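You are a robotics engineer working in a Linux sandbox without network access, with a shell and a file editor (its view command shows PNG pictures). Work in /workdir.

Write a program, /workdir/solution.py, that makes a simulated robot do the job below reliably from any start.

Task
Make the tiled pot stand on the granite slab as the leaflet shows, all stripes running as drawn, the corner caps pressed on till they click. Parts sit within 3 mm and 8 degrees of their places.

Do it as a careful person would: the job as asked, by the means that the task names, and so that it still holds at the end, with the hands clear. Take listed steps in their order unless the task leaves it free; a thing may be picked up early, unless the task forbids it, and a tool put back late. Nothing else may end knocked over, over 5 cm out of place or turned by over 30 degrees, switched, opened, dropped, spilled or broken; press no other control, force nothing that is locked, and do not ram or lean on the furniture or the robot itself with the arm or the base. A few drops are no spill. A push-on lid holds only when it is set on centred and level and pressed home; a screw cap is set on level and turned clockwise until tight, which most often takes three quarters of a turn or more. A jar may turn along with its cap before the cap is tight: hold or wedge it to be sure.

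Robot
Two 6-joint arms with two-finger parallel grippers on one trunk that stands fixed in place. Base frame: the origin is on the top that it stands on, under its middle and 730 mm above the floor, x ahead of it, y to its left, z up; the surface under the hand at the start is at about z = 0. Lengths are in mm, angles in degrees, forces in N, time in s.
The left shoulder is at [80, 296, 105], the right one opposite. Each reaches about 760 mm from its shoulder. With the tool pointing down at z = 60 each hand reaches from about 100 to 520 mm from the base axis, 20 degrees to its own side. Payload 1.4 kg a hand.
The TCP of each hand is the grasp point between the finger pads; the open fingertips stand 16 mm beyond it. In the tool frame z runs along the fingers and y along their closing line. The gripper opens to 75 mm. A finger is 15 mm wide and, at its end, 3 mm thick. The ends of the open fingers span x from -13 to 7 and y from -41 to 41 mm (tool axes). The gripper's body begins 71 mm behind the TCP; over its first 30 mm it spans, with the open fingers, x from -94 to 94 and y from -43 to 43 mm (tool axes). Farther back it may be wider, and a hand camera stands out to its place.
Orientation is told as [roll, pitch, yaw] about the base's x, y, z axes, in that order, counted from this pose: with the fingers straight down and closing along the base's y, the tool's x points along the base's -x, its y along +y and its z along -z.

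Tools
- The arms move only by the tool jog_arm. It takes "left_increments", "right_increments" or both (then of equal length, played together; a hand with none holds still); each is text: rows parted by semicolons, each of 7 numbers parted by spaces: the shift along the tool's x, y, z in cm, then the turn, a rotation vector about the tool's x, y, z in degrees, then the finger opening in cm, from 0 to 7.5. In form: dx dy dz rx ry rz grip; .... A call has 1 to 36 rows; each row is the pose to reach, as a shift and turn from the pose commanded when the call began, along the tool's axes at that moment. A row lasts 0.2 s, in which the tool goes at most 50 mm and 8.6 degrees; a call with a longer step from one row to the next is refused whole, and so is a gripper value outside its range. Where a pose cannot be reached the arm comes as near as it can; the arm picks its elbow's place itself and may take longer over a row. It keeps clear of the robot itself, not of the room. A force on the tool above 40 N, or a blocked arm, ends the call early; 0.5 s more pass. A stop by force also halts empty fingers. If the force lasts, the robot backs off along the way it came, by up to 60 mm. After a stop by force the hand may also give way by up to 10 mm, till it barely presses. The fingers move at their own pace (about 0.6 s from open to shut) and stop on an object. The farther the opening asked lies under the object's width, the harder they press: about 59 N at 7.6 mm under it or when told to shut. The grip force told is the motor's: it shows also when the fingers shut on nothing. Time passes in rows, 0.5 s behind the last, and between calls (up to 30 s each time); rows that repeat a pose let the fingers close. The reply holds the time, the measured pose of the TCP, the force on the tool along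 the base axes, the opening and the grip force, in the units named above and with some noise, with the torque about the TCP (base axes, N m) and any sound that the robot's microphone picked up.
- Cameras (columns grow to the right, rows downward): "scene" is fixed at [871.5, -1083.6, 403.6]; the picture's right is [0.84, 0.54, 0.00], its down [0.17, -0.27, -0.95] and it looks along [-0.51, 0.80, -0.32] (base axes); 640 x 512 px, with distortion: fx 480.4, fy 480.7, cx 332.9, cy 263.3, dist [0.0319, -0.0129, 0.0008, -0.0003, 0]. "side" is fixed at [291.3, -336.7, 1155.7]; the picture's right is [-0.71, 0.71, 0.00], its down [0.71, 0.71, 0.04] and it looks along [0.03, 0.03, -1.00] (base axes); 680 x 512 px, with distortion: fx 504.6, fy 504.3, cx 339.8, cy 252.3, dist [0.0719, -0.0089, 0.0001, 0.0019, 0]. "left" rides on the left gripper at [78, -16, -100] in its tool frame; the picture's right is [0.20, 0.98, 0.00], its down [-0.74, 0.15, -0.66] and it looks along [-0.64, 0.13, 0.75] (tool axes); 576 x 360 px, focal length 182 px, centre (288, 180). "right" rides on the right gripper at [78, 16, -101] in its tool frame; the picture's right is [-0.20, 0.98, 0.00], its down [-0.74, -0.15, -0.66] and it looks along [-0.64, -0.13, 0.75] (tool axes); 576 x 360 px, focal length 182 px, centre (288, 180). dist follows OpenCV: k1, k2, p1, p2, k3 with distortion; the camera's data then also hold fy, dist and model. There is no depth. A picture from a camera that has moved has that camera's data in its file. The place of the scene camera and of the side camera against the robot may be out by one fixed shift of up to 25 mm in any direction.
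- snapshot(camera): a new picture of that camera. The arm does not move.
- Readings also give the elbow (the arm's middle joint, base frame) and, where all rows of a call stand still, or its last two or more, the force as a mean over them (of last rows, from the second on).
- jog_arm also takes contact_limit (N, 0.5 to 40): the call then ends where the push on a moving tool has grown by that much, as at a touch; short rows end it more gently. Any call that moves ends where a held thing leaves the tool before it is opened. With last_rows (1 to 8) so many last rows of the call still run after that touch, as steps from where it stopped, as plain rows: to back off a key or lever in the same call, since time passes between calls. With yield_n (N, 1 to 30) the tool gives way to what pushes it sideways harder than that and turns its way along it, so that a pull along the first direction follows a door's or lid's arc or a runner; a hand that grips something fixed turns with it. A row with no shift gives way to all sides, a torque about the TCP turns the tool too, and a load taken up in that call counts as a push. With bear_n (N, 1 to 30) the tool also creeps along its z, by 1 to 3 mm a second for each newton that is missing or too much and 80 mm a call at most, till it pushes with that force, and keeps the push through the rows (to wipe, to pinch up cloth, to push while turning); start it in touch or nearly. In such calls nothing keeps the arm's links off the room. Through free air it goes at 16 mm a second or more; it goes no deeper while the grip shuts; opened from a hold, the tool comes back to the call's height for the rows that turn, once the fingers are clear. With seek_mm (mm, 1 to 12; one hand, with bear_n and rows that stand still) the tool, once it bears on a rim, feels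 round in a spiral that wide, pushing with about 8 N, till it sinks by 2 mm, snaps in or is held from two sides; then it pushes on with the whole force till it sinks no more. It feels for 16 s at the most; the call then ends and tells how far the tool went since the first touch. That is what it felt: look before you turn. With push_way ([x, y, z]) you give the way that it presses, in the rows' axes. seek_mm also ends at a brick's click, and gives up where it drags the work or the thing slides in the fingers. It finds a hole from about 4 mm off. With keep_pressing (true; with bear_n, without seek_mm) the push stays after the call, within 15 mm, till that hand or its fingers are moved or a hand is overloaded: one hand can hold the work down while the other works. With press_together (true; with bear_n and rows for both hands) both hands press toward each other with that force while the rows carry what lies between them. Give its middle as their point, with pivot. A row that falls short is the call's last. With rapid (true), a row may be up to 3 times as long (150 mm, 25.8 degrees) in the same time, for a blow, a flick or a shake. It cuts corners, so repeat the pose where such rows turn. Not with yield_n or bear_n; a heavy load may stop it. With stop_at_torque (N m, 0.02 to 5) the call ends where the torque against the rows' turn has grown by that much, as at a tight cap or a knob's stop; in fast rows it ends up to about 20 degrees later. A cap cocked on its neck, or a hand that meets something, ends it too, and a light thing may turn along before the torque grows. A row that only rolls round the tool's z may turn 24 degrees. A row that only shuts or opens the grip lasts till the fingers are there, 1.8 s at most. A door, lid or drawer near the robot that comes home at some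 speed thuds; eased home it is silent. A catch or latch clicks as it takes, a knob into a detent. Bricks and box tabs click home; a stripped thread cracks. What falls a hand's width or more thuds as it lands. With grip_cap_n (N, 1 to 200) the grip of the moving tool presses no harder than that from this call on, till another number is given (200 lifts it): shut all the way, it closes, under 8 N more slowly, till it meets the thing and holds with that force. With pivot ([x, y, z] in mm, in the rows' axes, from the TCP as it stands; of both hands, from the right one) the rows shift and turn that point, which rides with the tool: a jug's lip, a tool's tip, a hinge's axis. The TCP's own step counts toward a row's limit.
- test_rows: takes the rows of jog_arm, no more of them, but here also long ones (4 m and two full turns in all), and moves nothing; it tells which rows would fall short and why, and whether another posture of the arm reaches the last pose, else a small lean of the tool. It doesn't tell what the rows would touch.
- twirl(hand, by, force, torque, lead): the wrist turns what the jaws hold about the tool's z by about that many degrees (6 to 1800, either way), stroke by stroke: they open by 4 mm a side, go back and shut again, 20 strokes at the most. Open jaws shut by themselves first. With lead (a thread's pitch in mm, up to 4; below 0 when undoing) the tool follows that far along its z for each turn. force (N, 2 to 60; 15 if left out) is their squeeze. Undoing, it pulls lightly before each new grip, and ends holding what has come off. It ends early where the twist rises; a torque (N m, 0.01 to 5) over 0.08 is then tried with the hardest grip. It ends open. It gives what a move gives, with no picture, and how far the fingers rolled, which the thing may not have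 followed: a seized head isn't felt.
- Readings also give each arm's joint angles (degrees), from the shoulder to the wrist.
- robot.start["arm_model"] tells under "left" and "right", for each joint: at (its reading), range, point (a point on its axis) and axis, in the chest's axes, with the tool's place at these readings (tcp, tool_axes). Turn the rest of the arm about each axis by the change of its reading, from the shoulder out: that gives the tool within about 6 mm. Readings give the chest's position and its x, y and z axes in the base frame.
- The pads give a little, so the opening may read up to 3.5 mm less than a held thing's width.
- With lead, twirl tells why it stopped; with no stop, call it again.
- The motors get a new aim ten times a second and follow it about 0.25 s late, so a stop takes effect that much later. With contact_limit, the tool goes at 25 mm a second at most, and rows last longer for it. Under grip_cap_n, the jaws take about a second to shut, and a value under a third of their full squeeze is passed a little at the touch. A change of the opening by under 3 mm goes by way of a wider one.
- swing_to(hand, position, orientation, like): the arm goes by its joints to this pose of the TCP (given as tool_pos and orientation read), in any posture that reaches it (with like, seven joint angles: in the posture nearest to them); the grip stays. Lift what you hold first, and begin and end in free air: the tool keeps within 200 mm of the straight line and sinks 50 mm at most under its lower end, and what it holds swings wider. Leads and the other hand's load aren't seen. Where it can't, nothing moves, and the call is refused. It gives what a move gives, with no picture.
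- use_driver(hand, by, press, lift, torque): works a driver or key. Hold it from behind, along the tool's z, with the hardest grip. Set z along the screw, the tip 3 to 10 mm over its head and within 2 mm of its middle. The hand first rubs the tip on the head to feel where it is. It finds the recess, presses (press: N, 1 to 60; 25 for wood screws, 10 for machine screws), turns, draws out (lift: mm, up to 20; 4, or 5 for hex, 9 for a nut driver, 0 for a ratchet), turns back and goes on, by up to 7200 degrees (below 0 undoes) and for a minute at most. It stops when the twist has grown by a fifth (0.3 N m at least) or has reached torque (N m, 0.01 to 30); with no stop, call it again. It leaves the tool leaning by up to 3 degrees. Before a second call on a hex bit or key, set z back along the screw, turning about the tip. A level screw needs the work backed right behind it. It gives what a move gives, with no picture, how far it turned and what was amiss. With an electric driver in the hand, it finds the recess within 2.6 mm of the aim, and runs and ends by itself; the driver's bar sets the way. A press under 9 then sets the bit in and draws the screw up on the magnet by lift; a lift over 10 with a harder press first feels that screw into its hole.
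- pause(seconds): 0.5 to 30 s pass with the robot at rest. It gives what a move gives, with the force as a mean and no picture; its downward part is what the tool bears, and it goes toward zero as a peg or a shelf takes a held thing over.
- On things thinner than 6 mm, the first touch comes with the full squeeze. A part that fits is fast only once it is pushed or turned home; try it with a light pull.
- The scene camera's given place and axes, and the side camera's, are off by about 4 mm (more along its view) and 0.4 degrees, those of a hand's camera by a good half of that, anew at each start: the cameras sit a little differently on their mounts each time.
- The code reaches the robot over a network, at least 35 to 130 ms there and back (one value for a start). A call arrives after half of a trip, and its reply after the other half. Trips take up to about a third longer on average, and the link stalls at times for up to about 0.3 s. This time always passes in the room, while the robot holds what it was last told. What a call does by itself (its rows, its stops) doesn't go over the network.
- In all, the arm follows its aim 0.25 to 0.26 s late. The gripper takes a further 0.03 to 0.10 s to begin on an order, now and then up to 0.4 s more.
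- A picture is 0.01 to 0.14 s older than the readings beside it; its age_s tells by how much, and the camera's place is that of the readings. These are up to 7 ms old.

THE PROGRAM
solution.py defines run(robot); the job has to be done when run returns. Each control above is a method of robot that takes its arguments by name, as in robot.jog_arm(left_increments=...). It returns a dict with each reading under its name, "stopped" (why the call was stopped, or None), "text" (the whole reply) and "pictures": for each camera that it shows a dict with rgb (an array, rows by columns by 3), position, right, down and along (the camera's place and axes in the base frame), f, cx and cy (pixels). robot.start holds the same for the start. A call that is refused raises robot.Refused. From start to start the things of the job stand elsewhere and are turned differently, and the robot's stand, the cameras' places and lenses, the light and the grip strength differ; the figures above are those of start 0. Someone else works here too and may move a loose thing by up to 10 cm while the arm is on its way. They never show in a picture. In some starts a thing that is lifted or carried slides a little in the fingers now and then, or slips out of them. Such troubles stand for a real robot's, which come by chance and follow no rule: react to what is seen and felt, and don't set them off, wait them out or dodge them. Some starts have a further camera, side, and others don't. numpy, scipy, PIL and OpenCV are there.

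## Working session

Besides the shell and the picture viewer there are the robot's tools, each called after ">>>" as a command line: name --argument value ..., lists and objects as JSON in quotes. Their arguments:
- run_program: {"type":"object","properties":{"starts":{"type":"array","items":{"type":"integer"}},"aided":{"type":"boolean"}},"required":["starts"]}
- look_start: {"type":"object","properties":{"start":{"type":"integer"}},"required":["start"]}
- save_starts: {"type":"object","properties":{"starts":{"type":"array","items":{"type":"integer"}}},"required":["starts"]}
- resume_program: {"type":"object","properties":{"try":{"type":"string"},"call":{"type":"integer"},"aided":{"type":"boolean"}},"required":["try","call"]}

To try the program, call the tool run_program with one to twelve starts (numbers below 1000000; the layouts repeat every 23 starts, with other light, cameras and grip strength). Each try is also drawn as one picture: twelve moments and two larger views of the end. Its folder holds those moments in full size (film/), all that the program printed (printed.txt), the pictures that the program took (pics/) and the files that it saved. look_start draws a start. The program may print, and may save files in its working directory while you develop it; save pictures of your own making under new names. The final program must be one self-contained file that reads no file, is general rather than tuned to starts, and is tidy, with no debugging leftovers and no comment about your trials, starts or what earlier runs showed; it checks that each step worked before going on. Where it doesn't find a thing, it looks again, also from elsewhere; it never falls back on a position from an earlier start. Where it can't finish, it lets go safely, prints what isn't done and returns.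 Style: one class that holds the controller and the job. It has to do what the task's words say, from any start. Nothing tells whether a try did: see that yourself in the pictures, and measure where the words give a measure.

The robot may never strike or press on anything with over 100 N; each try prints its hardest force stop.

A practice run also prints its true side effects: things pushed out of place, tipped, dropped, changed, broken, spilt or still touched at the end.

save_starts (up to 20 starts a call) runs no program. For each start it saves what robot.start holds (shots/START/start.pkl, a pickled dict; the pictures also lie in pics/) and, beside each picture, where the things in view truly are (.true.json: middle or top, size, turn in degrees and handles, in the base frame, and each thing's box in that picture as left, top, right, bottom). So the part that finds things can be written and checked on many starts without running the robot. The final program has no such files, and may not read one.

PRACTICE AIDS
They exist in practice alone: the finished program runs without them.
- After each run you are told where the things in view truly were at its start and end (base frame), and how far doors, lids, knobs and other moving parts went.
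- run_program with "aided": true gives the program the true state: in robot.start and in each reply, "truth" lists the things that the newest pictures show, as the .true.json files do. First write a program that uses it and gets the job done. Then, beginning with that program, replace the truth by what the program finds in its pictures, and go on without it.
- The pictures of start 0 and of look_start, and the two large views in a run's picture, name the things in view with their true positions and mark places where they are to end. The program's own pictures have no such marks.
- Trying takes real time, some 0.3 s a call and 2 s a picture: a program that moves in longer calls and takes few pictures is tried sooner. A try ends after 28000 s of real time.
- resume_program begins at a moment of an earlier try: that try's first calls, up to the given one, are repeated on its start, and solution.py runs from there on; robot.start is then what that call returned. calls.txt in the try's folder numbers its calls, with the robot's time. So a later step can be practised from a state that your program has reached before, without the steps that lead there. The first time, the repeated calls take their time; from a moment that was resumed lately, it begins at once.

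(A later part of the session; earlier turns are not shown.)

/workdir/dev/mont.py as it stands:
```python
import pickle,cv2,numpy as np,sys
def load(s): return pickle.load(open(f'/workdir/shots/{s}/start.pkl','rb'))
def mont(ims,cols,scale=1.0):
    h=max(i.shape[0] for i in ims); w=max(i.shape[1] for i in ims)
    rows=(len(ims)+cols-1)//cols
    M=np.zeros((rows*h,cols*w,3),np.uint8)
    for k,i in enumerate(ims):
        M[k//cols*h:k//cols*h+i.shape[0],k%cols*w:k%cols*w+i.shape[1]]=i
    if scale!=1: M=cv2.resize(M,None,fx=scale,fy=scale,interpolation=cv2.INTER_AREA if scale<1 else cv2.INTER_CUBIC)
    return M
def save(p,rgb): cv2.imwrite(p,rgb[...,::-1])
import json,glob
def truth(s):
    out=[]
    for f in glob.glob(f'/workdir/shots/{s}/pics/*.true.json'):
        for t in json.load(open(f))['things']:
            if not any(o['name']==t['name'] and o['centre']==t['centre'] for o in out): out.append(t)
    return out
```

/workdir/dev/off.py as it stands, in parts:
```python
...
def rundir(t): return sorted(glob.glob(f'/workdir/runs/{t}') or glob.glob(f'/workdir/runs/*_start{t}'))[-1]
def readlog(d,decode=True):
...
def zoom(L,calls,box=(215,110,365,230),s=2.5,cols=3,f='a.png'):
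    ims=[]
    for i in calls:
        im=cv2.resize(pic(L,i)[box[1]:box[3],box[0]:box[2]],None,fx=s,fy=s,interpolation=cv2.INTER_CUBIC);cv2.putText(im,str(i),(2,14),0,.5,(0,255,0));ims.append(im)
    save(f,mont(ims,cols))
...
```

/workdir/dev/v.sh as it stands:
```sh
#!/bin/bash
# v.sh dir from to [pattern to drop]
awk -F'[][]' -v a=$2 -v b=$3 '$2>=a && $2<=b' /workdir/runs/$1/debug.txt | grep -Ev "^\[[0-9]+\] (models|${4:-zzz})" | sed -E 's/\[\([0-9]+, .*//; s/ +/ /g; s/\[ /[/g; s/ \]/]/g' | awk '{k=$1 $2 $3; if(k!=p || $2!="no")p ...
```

View /workdir/runs/020_start113/film.png

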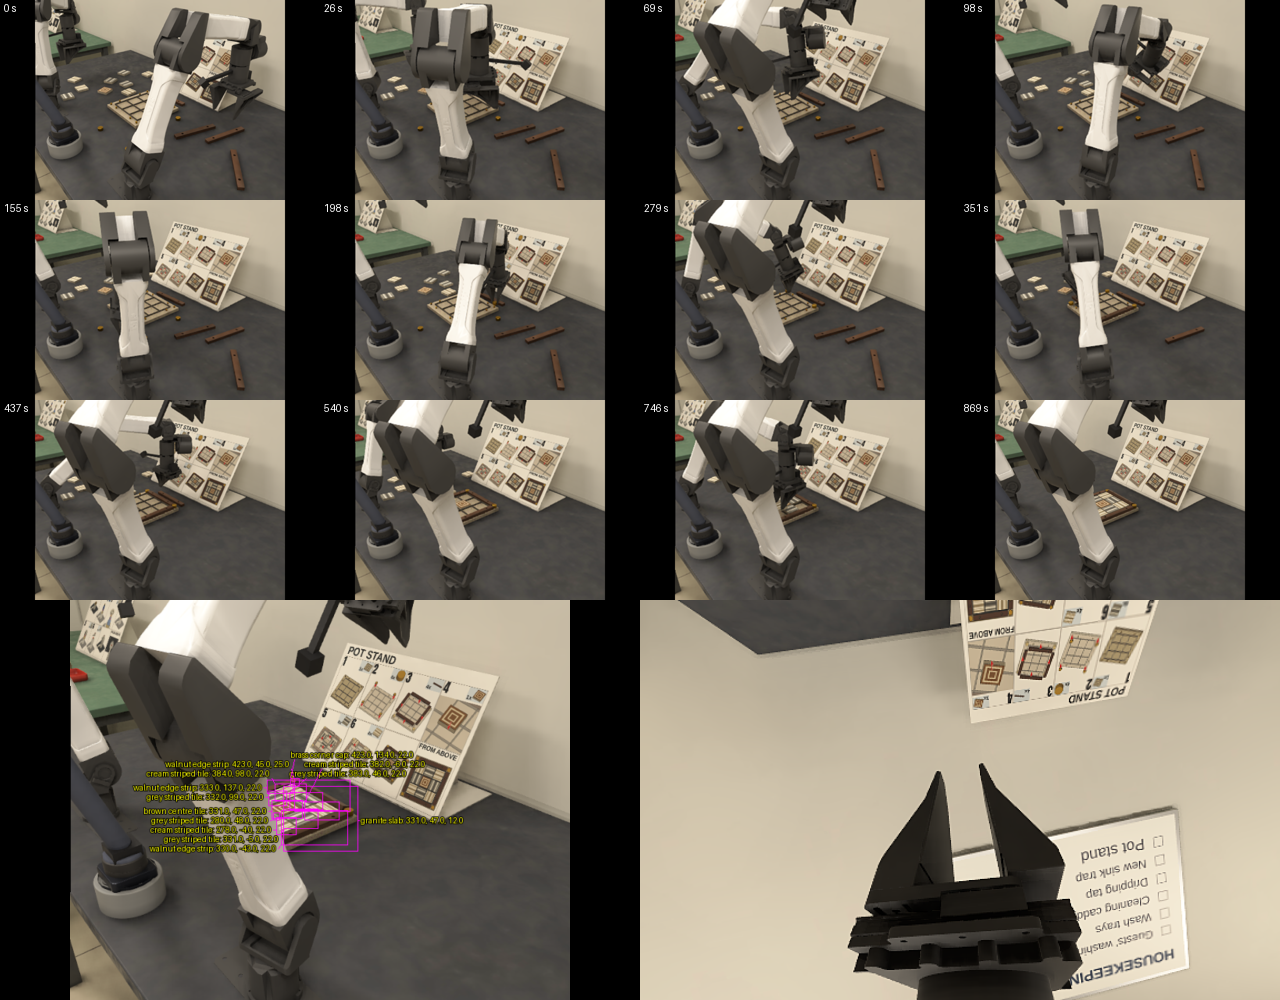

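```bash
cd /workdir/dev; cat > t75.py <<'E'
from off import *
d=rundir(sys.argv[1]); L=readlog(d,False); a,b=map(int,sys.argv[2:4])
for i in range(a,b+1):
    n,k,r=L[i]
    if n=='snapshot': print(i,'snap'); continue
    h='left' if 'left_increments' in k else 'right' if 'right_increments' in k else k.get('hand',sys.argv[4] if len(sys.argv)>4 else 'left')
    rows=k.get(h+'_increments','').split(';')
    print(i,n,len(rows),np.round(np.array(rows[-1].split(),float),2) if rows[-1] else '',r['clock'],r[h+'_tool_pos'],r[h+'_orientation'],r[h+'_ft_force'],r[h+'_gripper_width'],r[h+'_grasp_force'])
E
python3 t75.py 020_start113 396 412; ./v.sh 020_start113 395 412; python3 t75.py 020_start93 490 505; ./v.sh 020_start93 480 505
```

```text
396 pause 1  788.8 [566.4, 316.2, 26.3] [0.5, -14.6, 6.4] [2.9, 0.6, -0.2] 67.8 0.0
397 snap
398 jog_arm 2 [ 0.  0. -0. -0.  0. -0.  4.] 790.8 [566.4, 316.4, 26.3] [0.7, -14.7, 6.4] [2.5, 0.4, 0.8] 47.0 50.6
399 jog_arm 9 [-0.72  0.17 -3.56  0.23  1.84  0.14  4.  ] 793.2 [567.2, 317.2, 73.0] [0.7, -15.1, 6.4] [-3.3, 0.6, -2.3] 47.0 50.7
400 pause 1  794.9 [568.4, 317.2, 74.9] [0.6, -15.4, 6.4] [-2.3, 0.0, -1.5] 47.0 50.3
401 jog_arm 19 [ 20.03 -19.79  -5.61  20.87  -0.92  91.9    4.  ] 799.4 [382.1, 100.4, 73.7] [2.6, -12.5, -87.6] [-0.8, 0.9, -0.7] 47.0 50.4
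402 snap
403 jog_arm 11 [ 0.58 -0.21  2.78  0.02  0.79  0.16  4.  ] 802.6 [380.1, 95.5, 49.6] [1.9, -12.5, -88.5] [1.0, 0.3, -1.0] 47.0 50.3
404 snap
405 jog_arm 16 [ 0.24  0.03  1.28 -0.24  0.12 -0.11  4.  ] 806.8 [381.2, 95.6, 41.8] [2.2, -12.4, -88.4] [1.5, 0.3, 4.5] 47.0 50.0
406 snap
407 jog_arm 1 [-0.54  0.27 -1.94 -1.   -1.53  0.33  4.  ] 808.0 [381.0, 95.9, 43.0] [2.2, -12.6, -88.3] [-0.5, -0.9, -1.6] 47.0 50.1
408 jog_arm 1 [-0.03  0.01 -0.13 -0.   -0.    0.    4.  ] 808.9 [381.3, 96.3, 43.3] [2.2, -12.5, -88.3] [0.3, 0.0, -1.7] 47.0 50.5
409 jog_arm 1 [-0.03  0.01 -0.13 -0.   -0.    0.    4.  ] 809.7 [381.4, 96.2, 44.7] [2.1, -12.5, -88.3] [-0.2, -1.1, -1.7] 47.0 50.4
410 jog_arm 2 [ 0.    0.    0.   -0.   -0.    0.    5.03] 810.7 [383.6, 95.1, 54.8] [3.8, -13.3, -88.5] [-1.5, 0.2, 0.2] 49.7 0.1
411 jog_arm 6 [-0.52  0.3  -2.25 -1.53 -0.93  0.13  5.03] 812.6 [384.2, 95.1, 69.3] [4.2, -13.5, -88.6] [-0.4, -0.6, -0.6] 49.7 0.1
412 snap
[396] descend [0.03 0.33 0.3 0.2 0.02 -0.01] [0.21 1.06 0.54 0.64 0.63 0.32] [2.9 0.6 -0.2]
[397] part cream [0.06 -0.38 -0.32 -0.04 0.08 -0.03] z 1.76 1.00 0.90
[397] pick miss [-0.48 -0.05 0.31] [2.9 0.6 -0.2]
[398] closed 47.00
[402] held [0.36 0.1 0.12 0.05 -0.2 -0.14] 0.98 [0.31 0.11 0.21 0.08 -0.25 -0.13] 0.98 0.93
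[402] slab [-0.16 -0.79 0.18 -0.19 -0.02 -0.19] 936 0.87 
[402] MISS cream 0 [1.22 4.8 32.13 0.06 -0.5 0.93] [-0.8 0.9 -0.7]
[403] descend [0.03 0.05 -0.44 -0.21 0.11 0.1] [0.23 0.52 0.71 0.76 0.64 0.31] [1. 0.3 -1.]
[404] held [0.41 0.06 0.05 0.07 -0.18 -0.14] 0.98 [0.39 0.08 0.09 0.12 -0.21 -0.11] 0.98 0.93
[404] slab [0.57 0.16 -0.47 0.15 -0.08 0.1] 924 0.85 
[404] MISS cream 1 [-1.26 -0.06 8.18 -0.04 0.35 -0.16] [1. 0.3 -1.]
[405] descend [0.06 0.17 -0.13 0.05 0.02 0.09] [0.25 0.55 0.47 0.64 0.71 0.37] [1.5 0.3 4.5]
[406] held [0.56 -0.1 -0.21 0.02 0.01 -0.16] 1.00 [0.63 -0.11 -0.33 0.06 0.06 -0.14] 1.00 0.93
[406] slab [-0.2 0.19 -0.17 0. 0.02 -0.03] 938 0.87 
[406] MISS cream 2 [-0.11 0.57 0.82 0.21 -0.1 0.11] [1.5 0.3 4.5]
[409] drawn [-0.07 0.77 2.98] 47.00
[410] opened 49.70 [1.98 -0.25 12.73]
[412] slab [0.08 0.06 0.82 -0.17 -0.08 0.08] 978 0.80 
[412] JUDGE cream [-0.37 0.56 0.42 0.27 -0.22 -0.09] 1.00 0.97 True
490 jog_arm 6 [  1.25   6.22  -7.62  16.9  -15.28  14.73   4.  ] 978.1 [349.0, 114.8, 140.8] [-14.4, -29.2, 30.1] [1.4, -0.8, 0.8] 47.0 44.7
491 snap
492 jog_arm 6 [  0.    -3.52   9.6  -16.98  14.16 -14.15   4.  ] 980.2 [414.0, 86.8, 73.6] [-2.9, -14.9, 42.4] [-3.2, 2.4, -1.7] 47.0 45.0
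493 snap
494 jog_arm 11 [ 0.74  0.14  2.8  -0.79  2.18 -0.64  4.  ] 983.4 [416.2, 84.9, 49.9] [-2.9, -11.5, 43.3] [-0.2, 0.3, 0.8] 47.0 44.6
495 snap
496 jog_arm 16 [ 0.41  0.05  1.21  0.06 -1.07  0.48  4.  ] 987.6 [414.9, 83.6, 42.1] [-2.8, -12.6, 43.0] [1.0, 0.5, 6.4] 47.0 44.6
497 snap
498 jog_arm 1 [-0.55 -0.31 -1.85  1.48  0.04 -0.11  4.  ] 988.9 [415.0, 84.5, 43.6] [-2.9, -12.5, 43.0] [1.6, -1.7, 0.1] 47.0 44.6
499 jog_arm 1 [-0.03 -0.   -0.13  0.   -0.   -0.    4.  ] 989.7 [414.9, 84.5, 43.6] [-2.8, -12.6, 43.0] [0.7, -0.8, -0.5] 47.0 45.0
500 jog_arm 1 [-0.03 -0.   -0.13  0.   -0.   -0.    4.  ] 990.5 [414.1, 84.7, 44.2] [-2.5, -12.5, 42.9] [-1.3, 1.6, -1.3] 47.0 44.5
501 jog_arm 1 [-0.03 -0.   -0.13  0.   -0.   -0.    4.  ] 991.3 [414.4, 84.9, 44.5] [-2.6, -12.5, 43.0] [0.5, 0.1, -1.8] 47.0 45.1
502 jog_arm 1 [-0.03 -0.   -0.13  0.   -0.   -0.    4.  ] 992.1 [414.7, 84.4, 46.4] [-2.7, -12.5, 43.0] [-0.1, 0.7, -1.3] 47.0 44.6
503 jog_arm 2 [-0.    0.    0.   -0.   -0.   -0.    5.03] 993.2 [419.5, 81.5, 52.0] [-4.0, -12.7, 43.3] [0.8, -0.3, -0.4] 50.1 0.2
504 jog_arm 6 [-0.59 -0.54 -1.99  1.18 -0.12 -0.38  5.03] 995.0 [420.0, 82.1, 67.0] [-3.9, -12.7, 43.4] [-0.4, 0.3, -0.1] 50.1 0.0
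505 snap
[486] held [-0.73 0.11 -0.04 0.18 -1.16 -0.14] 0.97 [-1.23 0.02 -0.83 0.43 -7.67 0.6] 0.88 0.91
[486] slab [-1.67 4.53 -2.92 0.99 0.58 0.55] 843 0.79 
[486] slab sought None
[486] MISS cream 0 [2.6 -4.4 32.21 -0.26 -0.98 -0.88] [1.8 -1.3 -0.2]
[487] descend [0.02 0.05 0.22 -0.2 -0.09 0.15] [0.21 0.68 0.13 0.44 0.53 0.4] [0.5 0.4 0.9]
[488] held [-0.76 0.08 -0.06 0.09 -1.26 -0.07] 0.97 [-0.76 0.1 -0. 0.13 -1.39 -0.06] 0.97 0.91
[488] slab [1.75 -2.91 0.11 0.17 0.07 -0.77] 530 0.54 
[488] slab sought None
[491] slab [1.66 -4.86 1.14 -0.33 -0.04 -0.81] 826 0.83 
[493] held [-0.84 0.06 -0.28 0.27 -1.92 0.01] 0.91 [-1.18 -0.04 -0.86 0.46 -6.41 0.73] 0.91 0.92
[493] slab [-0.04 0.15 -0.47 -0.24 0.56 0.49] 849 0.84 
[493] MISS cream 0 [1.38 1.85 32.49 -0.09 -3.11 -1.15] [-3.2 2.4 -1.7]
[494] descend [0.03 -0.21 0.18 -0.01 0.1 0.01] [0.23 0.71 0.26 0.34 0.48 0.48] [-0.2 0.3 0.8]
[495] held [-0.73 0.1 -0.05 0.18 -1.15 -0.13] 0.96 [-0.73 0.13 -0.02 0.28 -1.32 -0.12] 0.96 0.90
[495] slab [-0.77 -0.55 0.51 0.09 -0.27 -0.32] 821 0.84 
[495] MISS cream 1 [1.23 -0.18 8.83 0.05 1.15 0.37] [-0.2 0.3 0.8]
[496] descend [-0.05 -0.06 0.26 0.29 -0.01 -0.21] [0.24 0.6 0.35 0.33 0.54 0.48] [1. 0.5 6.4]
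[497] held [-0.68 0.08 -0.13 0.1 -0.89 -0.11] 0.98 [-0.7 0.1 -0.12 0.17 -1.12 -0.09] 0.96 0.91
[497] slab [-0.24 -0.06 -0.33 -0.01 0.01 -0.04] 843 0.86 
[497] MISS cream 2 [0.32 -0.13 0.93 0.22 0.26 0.11] [1. 0.5 6.4]
[502] drawn [-0.59 0.31 4.44] 47.00
[503] opened 50.10 [4.2 -2.58 9.7]
[505] slab [1.6 0.89 1.03 -0.19 0.22 0.13] 966 0.83 
[505] JUDGE cream [0.37 0.28 -0.83 -0.12 -0.75 -0.03] 1.00 0.82 True
```

```bash
cd /workdir/dev; python3 - <<'E'
from off import *
L=readlog(rundir('020_start113'),False)
print([i for i in range(400,440) if L[i][0]=='snapshot'])
zoom(L,[404,406,412,425,427,433],box=(140,70,440,290),s=1.6,cols=3)
L=readlog(rundir('020_start93'),False)
print([i for i in range(425,510) if L[i][0]=='snapshot'])
E
./v.sh 020_start93 420 445 'descend|held'
```

```text
[402, 404, 406, 412, 414, 416, 418, 423, 426, 429, 434, 437]
[422] part cream [0.68 -3.48 -0.77 -0.03 -0.3 -0.07] z -0.07 1.00 0.96
[425] part cream [-0.28 0.47 0.49 0.17 -0.07 -0.06] z 0.41 0.95 0.93
[425] pick miss [0.06 1.45 -2.01] [1.5 -1. 0.]
[428] part cream [0.28 -0.32 0.35 -0.07 0.08 0.07] z 0.76 0.95 0.94
[428] pick miss [0.73 0.06 0.88] [3.3 0.2 -0.1]
[429] closed 46.80
[433] slab [-1.99 -0.54 0.3 -0.44 -0.16 -0.25] 610 0.82 
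[433] MISS cream 0 [-7.36 5.38 23.81 -0.55 1.39 1.11] [0.2 0.3 -0.7]
[435] slab [-0.01 0.18 -0.53 0.14 0.09 0.16] 636 0.83 
[435] MISS cream 1 [-1.52 0.04 9.28 -0.07 -0.15 -0.09] [-0.4 0.3 0.5]
[437] slab [-0.04 -0.07 -0.69 0.01 0.02 0.04] 661 0.81 
[437] MISS cream 2 [0.17 0.21 1.79 0.01 -0.05 0.02] [-1.8 0.2 5.5]
[439] drawn [0.07 1.63 4.55] 46.80
[440] opened 49.90 [-0.33 0.97 6.66]
[442] slab [1.01 0.65 0.47 -0.42 -0.05 0.02] 692 0.85 
[442] JUDGE cream [0.58 -0.02 -0.13 -0.31 -0.27 -0.2] 0.99 0.90 True
[442] shove cream left [674.97 471.06] [-138.37 -52.51 0.] 35.00 [35.45 -6.25 4.11]
[445] part cream [4.55 3.06 -2.85 -0.3 0.1 0.46] z -2.95 0.16 0.06
[445] near []Traceback (most recent call last):
  File "<stdin>", line 4, in <module>
  File "/workdir/dev/off.py", line 50, in zoom
    im=cv2.resize(pic(L,i)[box[1]:box[3],box[0]:box[2]],None,fx=s,fy=s,interpolation=cv2.INTER_CUBIC);cv2.putText(im,str(i),(2,14),0,.5,(0,255,0));ims.append(im)
                  ~~~^^^^^
  File "/workdir/dev/off.py", line 46, in pic
    p=list(L[i][2]['pictures'].values())[0]['rgb'];return p if p.ndim==3 else cv2.imdecode(p,1)
      ~~~~~~~~~~~~~~~~~~~~~~~~~~~~~~~~~~^^^
IndexError: list index out of range
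```

View /workdir/dev/a.png

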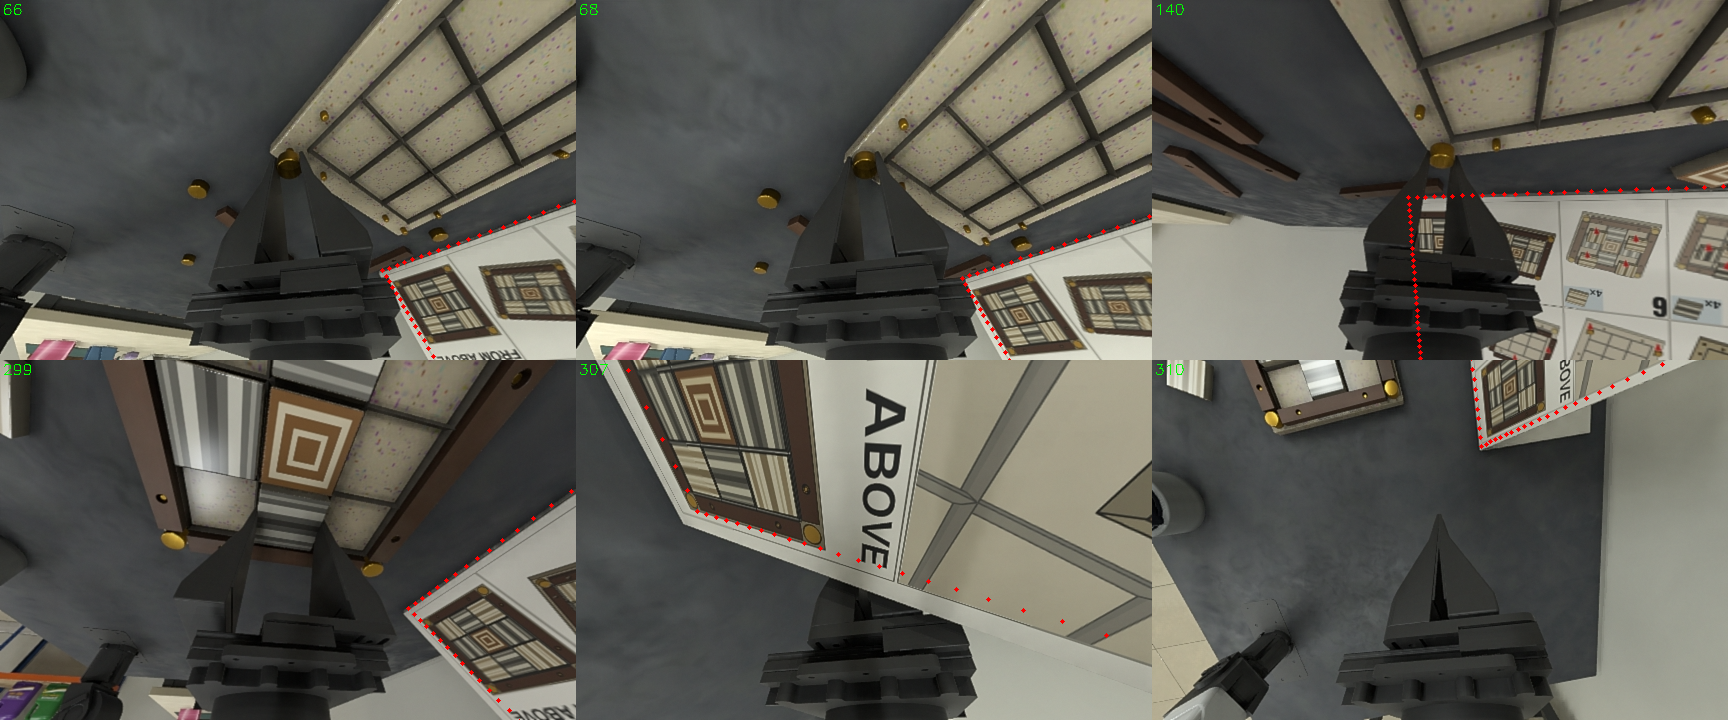

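```bash
cd /workdir/dev; python3 - <<'E'
from off import *
L=readlog(rundir('020_start113'),False)
print([i for i in range(340,440) if L[i][0]=='snapshot'])
zoom(L,[404,406,412,426,429,434],box=(140,30,440,250),s=1.8,cols=3)
E
./v.sh 020_start113 352 440 'descend|held|part|pick|closed|choose'
```

```text
[340, 345, 347, 349, 353, 355, 357, 363, 365, 367, 369, 373, 375, 377, 382, 385, 388, 391, 394, 397, 402, 404, 406, 412, 414, 416, 418, 423, 426, 429, 434, 437]
[353] slab [-0.12 0.32 -0.26 0.11 -0.03 -0.13] 604 0.82 
[353] MISS cream 0 [-0.11 0.12 31.37 -0.01 -0.24 0.67] [0.7 0.3 -1.]
[355] slab [0.71 -0.39 0.23 -0.12 -0.04 -0.03] 601 0.87 
[355] MISS cream 1 [-0.27 -0.9 9.45 -0.02 -0.43 -0.21] [0.2 0.2 0.3]
[357] slab [0.07 -0.14 -0.08 -0. -0. -0.01] 583 0.88 
[357] MISS cream 2 [-0.14 0.07 -0.17 -0.1 -0.04 0.08] [0.8 -0.1 5.4]
[360] drawn [-0.39 0.38 3.4] 47.30
[361] opened 50.90 [-0.83 0.3 5.96]
[363] slab [-0.21 1.3 0.6 0.06 0.15 0.14] 691 0.80 
[363] JUDGE cream [-0.14 -0.18 -0.16 -0.26 -0.16 0.25] 1.00 0.98 True
[373] slab [-1.08 -1.36 0.59 0.1 0.23 0.03] 703 0.84 
[373] MISS cream 0 [-0.75 -2.35 30.24 0.41 0.21 -0.21] [-1.1 1.7 -0.5]
[375] slab [0.7 -0.15 -0.11 -0.04 -0.13 0.05] 681 0.86 
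[375] MISS cream 1 [0.01 0.01 9.84 -0.11 0.26 0.04] [-0.4 0.2 -0.5]
[377] slab [0.11 -0.26 -0.36 -0.1 -0.08 -0.04] 687 0.88 
[377] MISS cream 2 [0.65 0.44 1.06 -0.33 0.21 -0.2] [1.3 0.3 5.9]
[379] drawn [0.84 0.87 3.37] 46.90
[380] opened 50.30 [0.14 0.5 5.01]
[382] slab [-0.26 0.86 1.47 -0.01 0.19 -0.02] 740 0.81 
[382] JUDGE cream [0.11 0.06 -0.26 0.31 0.48 -0.04] 1.00 0.97 True
[402] slab [-0.16 -0.79 0.18 -0.19 -0.02 -0.19] 936 0.87 
[402] MISS cream 0 [1.22 4.8 32.13 0.06 -0.5 0.93] [-0.8 0.9 -0.7]
[404] slab [0.57 0.16 -0.47 0.15 -0.08 0.1] 924 0.85 
[404] MISS cream 1 [-1.26 -0.06 8.18 -0.04 0.35 -0.16] [1. 0.3 -1.]
[406] slab [-0.2 0.19 -0.17 0. 0.02 -0.03] 938 0.87 
[406] MISS cream 2 [-0.11 0.57 0.82 0.21 -0.1 0.11] [1.5 0.3 4.5]
[409] drawn [-0.07 0.77 2.98] 47.00
[410] opened 49.70 [1.98 -0.25 12.73]
[412] slab [0.08 0.06 0.82 -0.17 -0.08 0.08] 978 0.80 
[412] JUDGE cream [-0.37 0.56 0.42 0.27 -0.22 -0.09] 1.00 0.97 True
[414] search cream left 7.52 2
[423] slab [0.05 0.21 -0.4 0.42 -0.19 0.08] 903 0.90 
[423] MISS cream 0 [-1.9 -0.96 33.24 0.25 0.88 -0.34] [-1.6 1.8 -1.2]
[426] slab [0.37 -0.26 -0.09 -0.22 -0.16 -0.05] 874 0.85 
[426] MISS cream 1 [0.17 -0.16 9.19 0.08 -0.68 -0.04] [0.2 1.7 0.2]
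[429] slab [0.27 0.12 -0.03 0. -0.09 -0.01] 851 0.83 
[429] MISS cream 2 [-0.29 0.26 1.72 0.23 0.04 0.03] [1.2 -1.3 5.9]
[430] drawn [-0.41 1.34 3.56] 47.20
[431] opened 50.60 [-0.72 -0.13 7.15]
[434] slab [-0.11 0.73 0.11 0.2 -0.27 0.12] 937 0.85 
[434] JUDGE cream [-0.19 1.01 0.57 0.17 -0.12 0.11] 1.00 0.91 True
[437] slab [-0.96 0.44 0.85 0.44 0.03 -0.21] 1117 0.80 
[437] JUDGE strip [0.89 0.3 0.4 0.05 -0.35 0.49] 0.89 0.60 True
[437] JUDGE strip [0.05 -0.37 -0.14 -0. -0.09 0.24] 0.77 0.66 True
[437] JUDGE strip [-2.5 1.3 0.12 0.12 -0.03 0.18] 0.48 0.56 False
[437] judge free strip [-6.3 0.56 1.5 13.53 -0.02 0.26] 0.59 0.56
[437] JUDGE strip [-0.1 -0.21 0.14 0.03 0.18 -0.16] 0.94 0.72 True
[437] JUDGE centre [0.27 -0.01 -0.12 0.4 -0.21 0.19] 0.84 0.97 True
[437] JUDGE grey [0.63 -0.08 0.17 0.34 0.18 -0.08] 0.89 0.99 True
[437] JUDGE grey [-0.11 -0.18 -0.91 0.15 1.28 0.13] 0.84 0.99 True
[437] JUDGE grey [-0.12 0.38 -0.77 1.43 -1.19 -0.94] 0.77 0.98 True
[437] JUDGE grey [0.38 -0.19 -0.14 0.13 0.46 -0.14] 0.74 0.99 True
[437] JUDGE cream [-0.09 -1.21 2.01 -1.27 0.39 0.44] 1.00 0.99 False
[437] judge free cream [-0.09 -1.21 2.01 -1.27 0.39 0.44] 1.00 0.99
[437] JUDGE cream [-0.13 0.07 0.05 0.69 -0.14 -0.15] 1.00 0.99 True
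[437] JUDGE cream [-0.46 0.01 0.57 -0.12 -0.63 -0.43] 1.00 0.96 True
[437] JUDGE cream [-0.78 0.26 -0. -0.12 0.6 -0.31] 0.99 0.98 True
[440] slab [0.61 0.29 -0.05 0.51 0.18 0.38] 1182 0.85 
[440] JUDGE strip [-2.82 0.49 0.18 0.03 0.16 -0.42] 0.45 0.62 True
[440] JUDGE cream [-0.73 0.31 -1.22 0. -0.05 0.29] 1.00 0.94 True
```

View /workdir/dev/a.png

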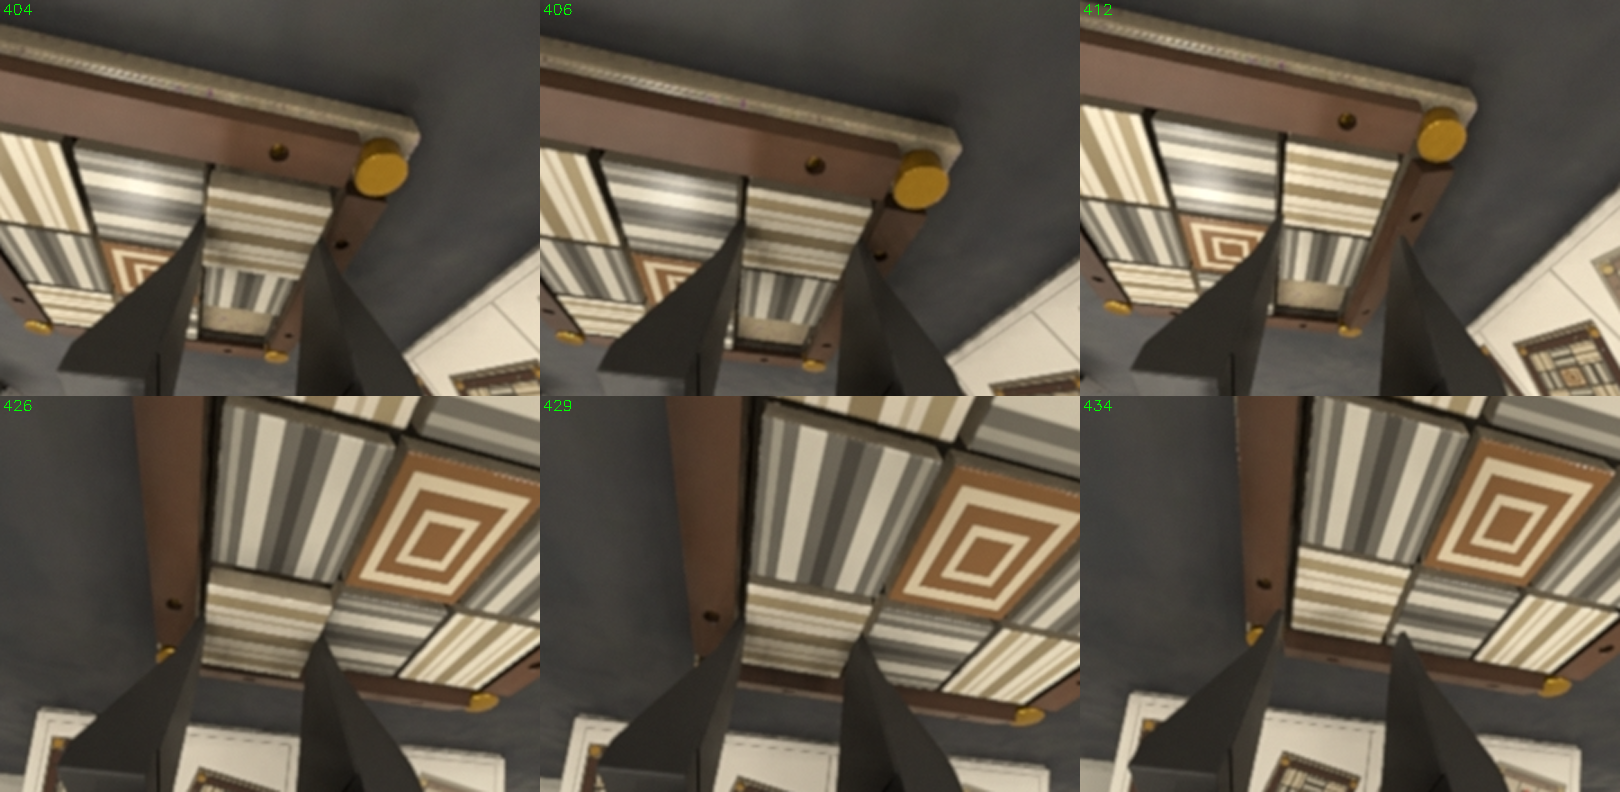

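```bash
cd /workdir/dev; ./v.sh 020_start92 504 600 'descend|slab \[|JUDGE|judge' | head -50; echo; ./v.sh 020_start93 513 600 'descend|slab \[|JUDGE|judge' | head -50;
```

```text
[504] SUSPECT strip [-89.5 0.]
[513] choose strip right [423.99 -344.34] tilt 0.00 -95.32
[515] part strip [-4.34 -6.35 -0.3 0.4 -2.04 3.27] z 35.37 0.45 0.18
[515] choose strip right [283.32 -300.4] tilt 12.00 -94.84
[517] part strip [-2.11 -0.44 -2.19 -2.14 -0.54 1.52] z 37.40 0.41 0.52
[517] choose strip right [426.31 -337.27] tilt 0.00 -94.63
[519] part strip [4.24 -0.27 0.22 0.43 1.03 -2.62] z 41.99 0.45 0.52
[519] choose strip right [288.33 -314.86] tilt 0.00 -95.32
[521] part strip [6.43 4.02 -7.5 3.12 15.16 -0.98] z 44.14 0.34 0.32
[521] choose strip right [410.73 -337.18] tilt 12.00 -95.26
[523] part strip [-19.05 1.92 7.76 -1.02 -5.98 -1.51] z 62.10 0.32 0.63
[523] choose strip right [319.97 -260.95] tilt 0.00 -95.57
[525] part strip [0.64 -1.34 -9.89 1.17 -16.11 0.13] z 23.19 0.47 0.47
[525] choose strip right [258.96 -295.08] tilt 12.00 -95.67
[527] part strip [30.04 3.19 -0.35 1.04 0. 1.69] z 62.04 0.52 0.72
[527] choose strip right [248.43 -318.36] tilt 0.00 -95.66
[529] part strip [0.89 4.53 -9.29 -1.05 -1.31 2.07] z 56.47 0.57 0.66
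[529] choose strip right [296.47 -444.14] tilt 0.00 -95.13
[531] part strip [7.1 -3.05 -0.44 -0.19 2.01 2.06] z 12.85 0.53 0.70
[533] part strip [-4.71 0.42 -4. 2.16 -1.03 0.82] z 9.47 0.48 0.66
[533] choose strip right [330.77 -452.44] tilt 0.00 -95.23
[536] part strip [-30.1 -1.75 0.38 -0.39 0.46 -0.61] z 12.79 0.49 0.71
[536] choose strip right [430.84 -340.99] tilt 12.00 -95.11
[538] part strip [2.84 -1.03 1.51 -0.38 2.94 -1.32] z 38.54 0.39 0.59
[538] choose strip right [348.56 -288.28] tilt 0.00 -95.87
[540] part strip [8.25 -3.07 -13.28 2.33 32.45 -8.7] z 51.13 0.40 0.18
[540] choose strip right [339.95 -265.08] tilt 0.00 -95.41
[542] part strip [8.43 -1.55 -6.77 -0.06 -9.86 0.71] z 20.62 0.36 0.56
[542] choose strip right [251.65 -284.89] tilt 12.00 -94.96
[544] part strip [-3.81 3.27 -4.88 1.34 -13.83 -1.85] z 69.70 0.42 0.37
[544] choose strip right [299.03 -434.97] tilt 12.00 -94.93
[546] part strip [-5.82 2.58 7. 2.02 -7.29 2.05] z 33.78 0.58 0.19
[546] choose strip right [292.08 -443.95] tilt 12.00 -95.36
[548] part strip [-9.78 -1.87 2.53 -3.26 -0.41 -0.22] z 19.19 0.29 0.59
[548] choose strip right [268.05 -263.85] tilt 31.00 -93.48
[550] part strip [-37.3 0.76 13.02 0.48 -2.36 0.51] z 82.02 0.29 0.55
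[550] choose strip right [410.73 -311.89] tilt 12.00 -95.20
[552] part strip [-0.78 -0.02 0.95 1.14 -3.81 0.37] z 52.07 0.37 0.29
[552] choose strip right [413.53 -328.25] tilt 0.00 -94.94
[554] part strip [-29.4 -9.03 0.52 0.32 -1.28 5.87] z 44.87 0.75 0.05
[554] choose strip right [419.07 -338.28] tilt 0.00 -94.59
[556] part strip [-8.5 -1.59 -3.27 -1.22 -2.98 -2.87] z 57.00 0.51 0.70
[556] choose strip right [306.74 -264.75] tilt 0.00 -95.83
[558] part strip [6.54 1.6 15.3 -1.42 -6.6 3.36] z 67.30 0.30 0.15
[558] choose strip right [427.24 -340.44] tilt 0.00 -95.32
[560] part strip [-23.29 0.77 5.34 0.17 -5.22 -0.3] z 44.41 0.28 0.75
[560] choose strip right [312.37 -452.96] tilt 0.00 -93.02
[562] part strip [2.16 -1.79 -0.43 -5.65 -2.7 2.57] z 3.44 0.42 0.00
[562] Traceback (most recent call last):
[564] cpu 684.98 rss 567

[513] SUSPECT strip [-89.5 0.]
[522] choose strip left [427.64 249.58] tilt 0.00 -95.37
[524] part strip [17.48 0.91 -32.71 -6.88 26.81 1.09] z 38.48 0.41 0.18
[524] choose strip left [341.73 242.36] tilt 12.00 -95.35
[526] part strip [24.9 14.75 30.23 -6.88 8.56 -4.26] z 72.08 0.35 0.71
[526] choose strip left [311.52 232.25] tilt 0.00 -95.76
[528] part strip [-5.19 -1.16 5.59 0.57 7.2 0.98] z 66.71 0.14 0.12
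[528] choose strip left [420.09 105.] tilt 0.00 -95.10
[530] part strip [-6.32 -0.53 -3.24 -0.47 -4.06 0.25] z 83.14 0.65 0.75
[532] part strip [38.19 -45.32 -56.21 -34.97 -34.56 8.46] z 2.11 0.39 0.18
[532] near []
[532] choose strip left [431.38 99.78] tilt 0.00 -94.95
[534] part strip [-0. 0. 0. 0. -0. -0.] z 58.07 0.00 0.43
[534] choose strip left [325.73 189.85] tilt 0.00 -95.47
[536] part strip [6.17 -5.41 -22.45 -1.42 39.35 0.44] z 32.86 0.44 0.20
[536] choose strip left [467.51 195.5] tilt 31.00 -91.93
[539] part strip [0. 0. -0. -0. -0. 0.] z 62.84 0.00 0.45
[539] choose strip left [431.13 246.21] tilt 0.00 -95.16
[542] part strip [12.54 -1.23 -24.34 -1.13 43.01 -3.72] z 46.67 0.37 0.25
[542] choose strip left [338.15 243.21] tilt 0.00 -95.58
[544] part strip [-21.77 -2.59 -1.69 4.03 3.98 6.97] z 27.03 0.70 0.63
[544] choose strip left [318.6 112.94] tilt 0.00 -94.91
[546] part strip [-17.42 -0.99 -9.52 -1.55 9.75 -0.34] z 11.98 0.40 0.55
[546] choose strip left [327.34 94.38] tilt 0.00 -94.29
[548] part strip [-0. -0. 0. 0. -0. -0.] z 6.00 0.00 0.94
[548] choose strip left [301.47 116.32] tilt 0.00 -95.44
[550] part strip [-3.51 -0.26 0.91 -0.49 -2.57 1.81] z 20.29 0.60 0.57
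[550] choose strip left [300.93 200.89] tilt 0.00 -95.24
[552] part strip [0.52 -1.11 -3. -1.59 10.91 2.76] z 39.99 0.32 0.54
[552] choose strip left [423.06 241.32] tilt 0.00 -95.45
[554] part strip [-11.9 -1.47 -18.51 0.81 18.28 1.75] z 43.62 0.42 0.16
[554] choose strip left [418.46 110.23] tilt 0.00 -95.23
[556] part strip [-0. 0. 0. 0. 0. 0.] z 53.30 0.00 0.17
[556] choose strip left [349.29 271.72] tilt 12.00 -95.03
[558] part strip [-18.25 1.91 -0.4 1.77 -9.64 8.24] z 54.98 0.32 0.80
[558] choose strip left [313.03 136.42] tilt 0.00 -95.46
[560] part strip [-30.82 5.65 1.73 2.15 -3.68 -3.23] z 40.86 0.69 0.24
[560] choose strip left [326.76 93.9] tilt 12.00 -94.61
[562] part strip [2.16 -2.28 -6.51 1.83 3.3 0.08] z 1.69 0.79 1.00
[564] part strip [2.43 0.7 -1.71 -26.32 -4.85 -0.22] z 0.28 0.49 0.76
[564] pick miss [-4.28 -0.2 4.58] [-0.1 -1. 4.1]
[566] part strip [0.34 0.85 -1.12 0.07 0.29 -0.18] z -0.84 0.40 0.71
[566] near [(array([326.95, 87.97]), False, 0.9741379310344828)]
[566] pick miss [6.12 5.71 11.47] [-1. 0. 10.1]
[568] part strip [0.48 -0.48 -0.59 0.51 -0.52 -0.37] z -1.50 0.93 1.00
[568] pick miss [0.87 0.76 11.84] [-1.2 0. 12.2]
[570] part strip [-0.3 0.6 -0.16 -0.11 0.01 -0.21] z -1.66 0.84 1.00
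[570] pick miss [0.04 -1.67 11.95] [-0.5 0.3 12.4]
[570] choose strip left [430.4 253.92] tilt 0.00 -94.53
[573] part strip [-19.81 1.16 -2. 1.28 -1.53 0.31] z 47.52 0.59 0.55
```

```bash
cd /workdir/dev; ./v.sh 020_start108 195 400 'descend|slab \[|JUDGE|judge|held|opened|closed|MISS' | head -90
```

```text
[195] part strip [0.23 -0.07 -0.06 0.05 -0. -0.02] z 0.21 0.96 0.98
[195] pick miss [0. 0.59 -1.89] [2. -0.8 -0.4]
[207] shove strip right [576.79 -410.66] [-24.25 14. 0.] 20.00 [0. 0. 18.96]
[210] part strip [1.91 -3.89 -6.95 -0.26 -0. 0.38] z -6.95 0.47 0.00
[210] near [(array([596.15, -381.87]), False, 0.8235294117647058)]
[210] choose strip right [596.15 -381.87] tilt 24.00 8.57
[214] part strip [0.26 1.67 1.49 0.36 0.05 0.78] z -0.12 1.00 1.00
[217] part strip [2.24 0.84 0.36 0.01 -0. 0.41] z 0.24 1.00 0.99
[217] pick miss [0.13 -0.98 1.1] [1.2 -1. 0.2]
[220] part strip [0.06 -0.33 -0.21 -0.07 -0.07 -0.03] z 0.03 1.00 0.99
[220] pick miss [0.28 1.92 -0.1] [-0.8 0. 0.8]
[222] LOST strip 10.30 [581.7 -404.8 57.5]
[222] stopped right stopped in row 8 (right hand): the held thing left the tool; the commanded pose is now the measured one []
[223] stopped right stopped in row 1 (right hand): the held thing left the tool; the commanded pose is now the measured one []
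[225] choose strip right [594.51 -380.24] tilt 33.00 55.71
[229] part strip [0.54 0.45 -0.41 0.1 -0.12 0.04] z -0.41 1.00 1.00
[232] part strip [-0.15 0.19 0.07 -0.04 0.37 0.22] z -0.34 0.99 0.99
[232] pick miss [0.98 0.02 2.73] [1.2 -1.1 0.5]
[235] part strip [0.25 -0.09 0.09 -0.02 -0.07 -0.08] z -0.25 0.99 0.99
[235] pick miss [-0.06 1.24 -1.25] [-0.2 0.1 1.2]
[238] spot [240. -420.]
[244] choose strip right [240.25 -420.34] tilt 12.00 3.60
[246] part strip [1.92 1.46 -0.16 -0.17 -0.24 0.] z -0.16 1.00 1.00
[248] part strip [-0.34 -0.59 -0.02 -0.1 -0.08 -0.02] z -0.19 0.90 1.00
[248] pick miss [0.92 0.42 0.37] [-1. 0.3 0.3]
[267] search strip right 32.07 9
[270] search strip right 9.97 9
[272] search strip right 6.78 9
[275] search strip right 2.09 9
[277] search strip right 2.09 9
[280] search strip right 1.41 9
[282] search strip right 1.40 9
[285] search strip right 0.92 9
[288] search strip right 0.71 9
[290] search strip right 0.70 9
[293] search strip right 0.34 9
[295] no route left [12. -16. 62. 80. 90. 0.] [-122.8 -8.13 102.54 79.83 78.36 48.39]
[297] search strip left 0.23 9
[302] search strip right 0.15 9
[304] search slab strip 13
[304] choose strip right [432.68 -154.39] tilt 0.00 -95.50
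[306] part strip [-13.21 -3.29 -17.27 1.87 24.34 -4.77] z 48.88 0.43 0.29
[306] choose strip right [414.83 -309.77] tilt 12.00 -95.19
[308] part strip [1.27 -0.58 9.6 0.51 -8.48 2.11] z 55.53 0.49 0.40
[308] choose strip right [324.74 -217.69] tilt 0.00 -95.89
[310] part strip [9.22 -3.22 -27.66 -1.49 18.15 -1.11] z 30.74 0.55 0.28
[310] choose strip right [427.68 -301.7] tilt 0.00 -94.42
[312] part strip [-5.04 -3.79 -7.32 0.32 21.71 -5.44] z 26.33 0.51 0.25
[312] choose strip right [339.95 -194.04] tilt 0.00 -95.68
[314] part strip [1.73 1.19 19.82 -2.05 -9.25 0.64] z 66.04 0.33 0.25
[314] choose strip right [397.42 -287.84] tilt 0.00 -95.68
[316] part strip [-30.69 4.17 24.3 -0.81 -13.39 4.09] z 99.11 0.29 0.11
[316] choose strip right [437.9 -294.29] tilt 12.00 -93.46
[318] part strip [-7.35 0.39 -0.29 -0.26 -0.49 -1.93] z 36.14 0.42 0.32
[318] choose strip right [341.64 -258.66] tilt 0.00 -95.77
[320] part strip [2.67 3.26 11.63 0.93 -7.3 4.46] z 67.34 0.45 0.18
[320] choose strip right [360.85 -199.06] tilt 12.00 -95.44
[322] part strip [-9.82 -0.37 -0.48 -1.2 0.25 1.53] z 37.09 0.50 0.22
[322] choose strip right [414.82 -267.69] tilt 0.00 -95.41
[324] part strip [-14.36 0.26 -30.74 -3.54 -18.11 0.04] z 35.53 0.40 0.18
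[324] choose strip right [344.23 -202.74] tilt 0.00 -95.46
[326] part strip [3.05 0.29 4.68 3.18 5.67 1.86] z 36.83 0.48 0.35
[326] choose strip right [430.41 -301.84] tilt 0.00 -95.33
[328] part strip [-7.86 0.65 2.43 0.03 -7.58 0.6] z 37.72 0.44 0.64
[328] choose strip right [355.35 -217.57] tilt 0.00 -95.84
[330] part strip [16.25 2.52 9.76 0.66 -6.32 2.46] z 89.98 0.46 0.19
[330] choose strip right [393.98 -286.13] tilt 0.00 -95.54
[332] part strip [9.55 1.27 -14.43 -1.11 -10.79 1.58] z 44.40 0.35 0.13
[332] choose strip right [336.76 -211.28] tilt 0.00 -95.39
[334] part strip [-15.22 -2.74 -12.19 -1.07 12.64 -3.7] z 20.70 0.39 0.26
[334] choose strip right [331.96 -198.47] tilt 0.00 -95.47
[336] part strip [8.12 2.03 3.32 -0.46 3.41 -1.08] z 34.70 0.38 0.36
[336] choose strip right [424.52 -296.73] tilt 0.00 -95.01
[338] part strip [-0.74 -3.16 15.64 0.41 2.7 1.05] z 47.97 0.43 0.33
[338] choose strip right [359.03 -225.49] tilt 0.00 -95.77
[340] part strip [19.33 1.8 3.5 -0.19 4.52 0.13] z 78.77 0.30 0.08
[340] choose strip right [416. -284.83] tilt 12.00 -95.19
[342] part strip [3.51 -1.2 11.43 -0.37 10. 2.3] z 47.56 0.37 0.15
[342] choose strip right [345.97 -236.39] tilt 0.00 -95.89
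[344] part strip [-2.04 3.99 25.89 -0.59 -11.21 2.93] z 77.51 0.41 0.16
[344] choose strip right [424.24 -297.8] tilt 0.00 -94.96
[346] part strip [23.85 0.85 -0.63 -0.16 -1.87 0.21] z 40.02 0.49 0.51
[346] choose strip right [354.44 -199.58] tilt 12.00 -95.61
[348] part strip [3.74 0.34 -9.2 0.29 24.59 -5.3] z 46.29 0.41 0.23
[348] choose strip right [427.45 -294.72] tilt 12.00 -94.44
[350] part strip [-21.22 1.89 34.49 0.33 0.35 3.5] z 74.39 0.44 0.12
[350] choose strip right [484.97 -194.45] tilt 31.00 -92.12
[353] part strip [-15.06 -0.32 -2.75 -2.18 -5.23 -2.56] z 27.74 0.43 0.51
[353] Traceback (most recent call last):
[355] cpu 676.92 rss 496
```

```bash
cd /workdir/dev; cat shw.py; python3 shw.py 020_start108:267,270,272,275,277,280,282,285,288
```

```text
from off import *
import off; off.debug=lambda *a:0
# shw.py run:call,call ... -> pictures with the known parts drawn in
ims=[]
for a in sys.argv[1:]:
    t,c=a.split(':');d=rundir(t if '_' in t else f'*_start{t}')
    for j,i,v in at_calls(d,[int(x) for x in c.split(',')]):
        im=np.clip(v.image*1.2,0,255).astype(np.uint8).copy()
        for p in j.parts+j.on_slab():
            px=project(carry(inverse(v.camera)@p.pose,outline(p.kind)+(0,0,11)))
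            for u in px: cv2.circle(im,tuple(np.round(u).astype(int)),1,(255,0,0),-1)
        cv2.putText(im,f'{t}:{i} {v.q.round(0)}',(2,14),0,.5,(0,255,0));ims.append(im)
save('a.png',mont(ims,min(3,len(ims))))
```

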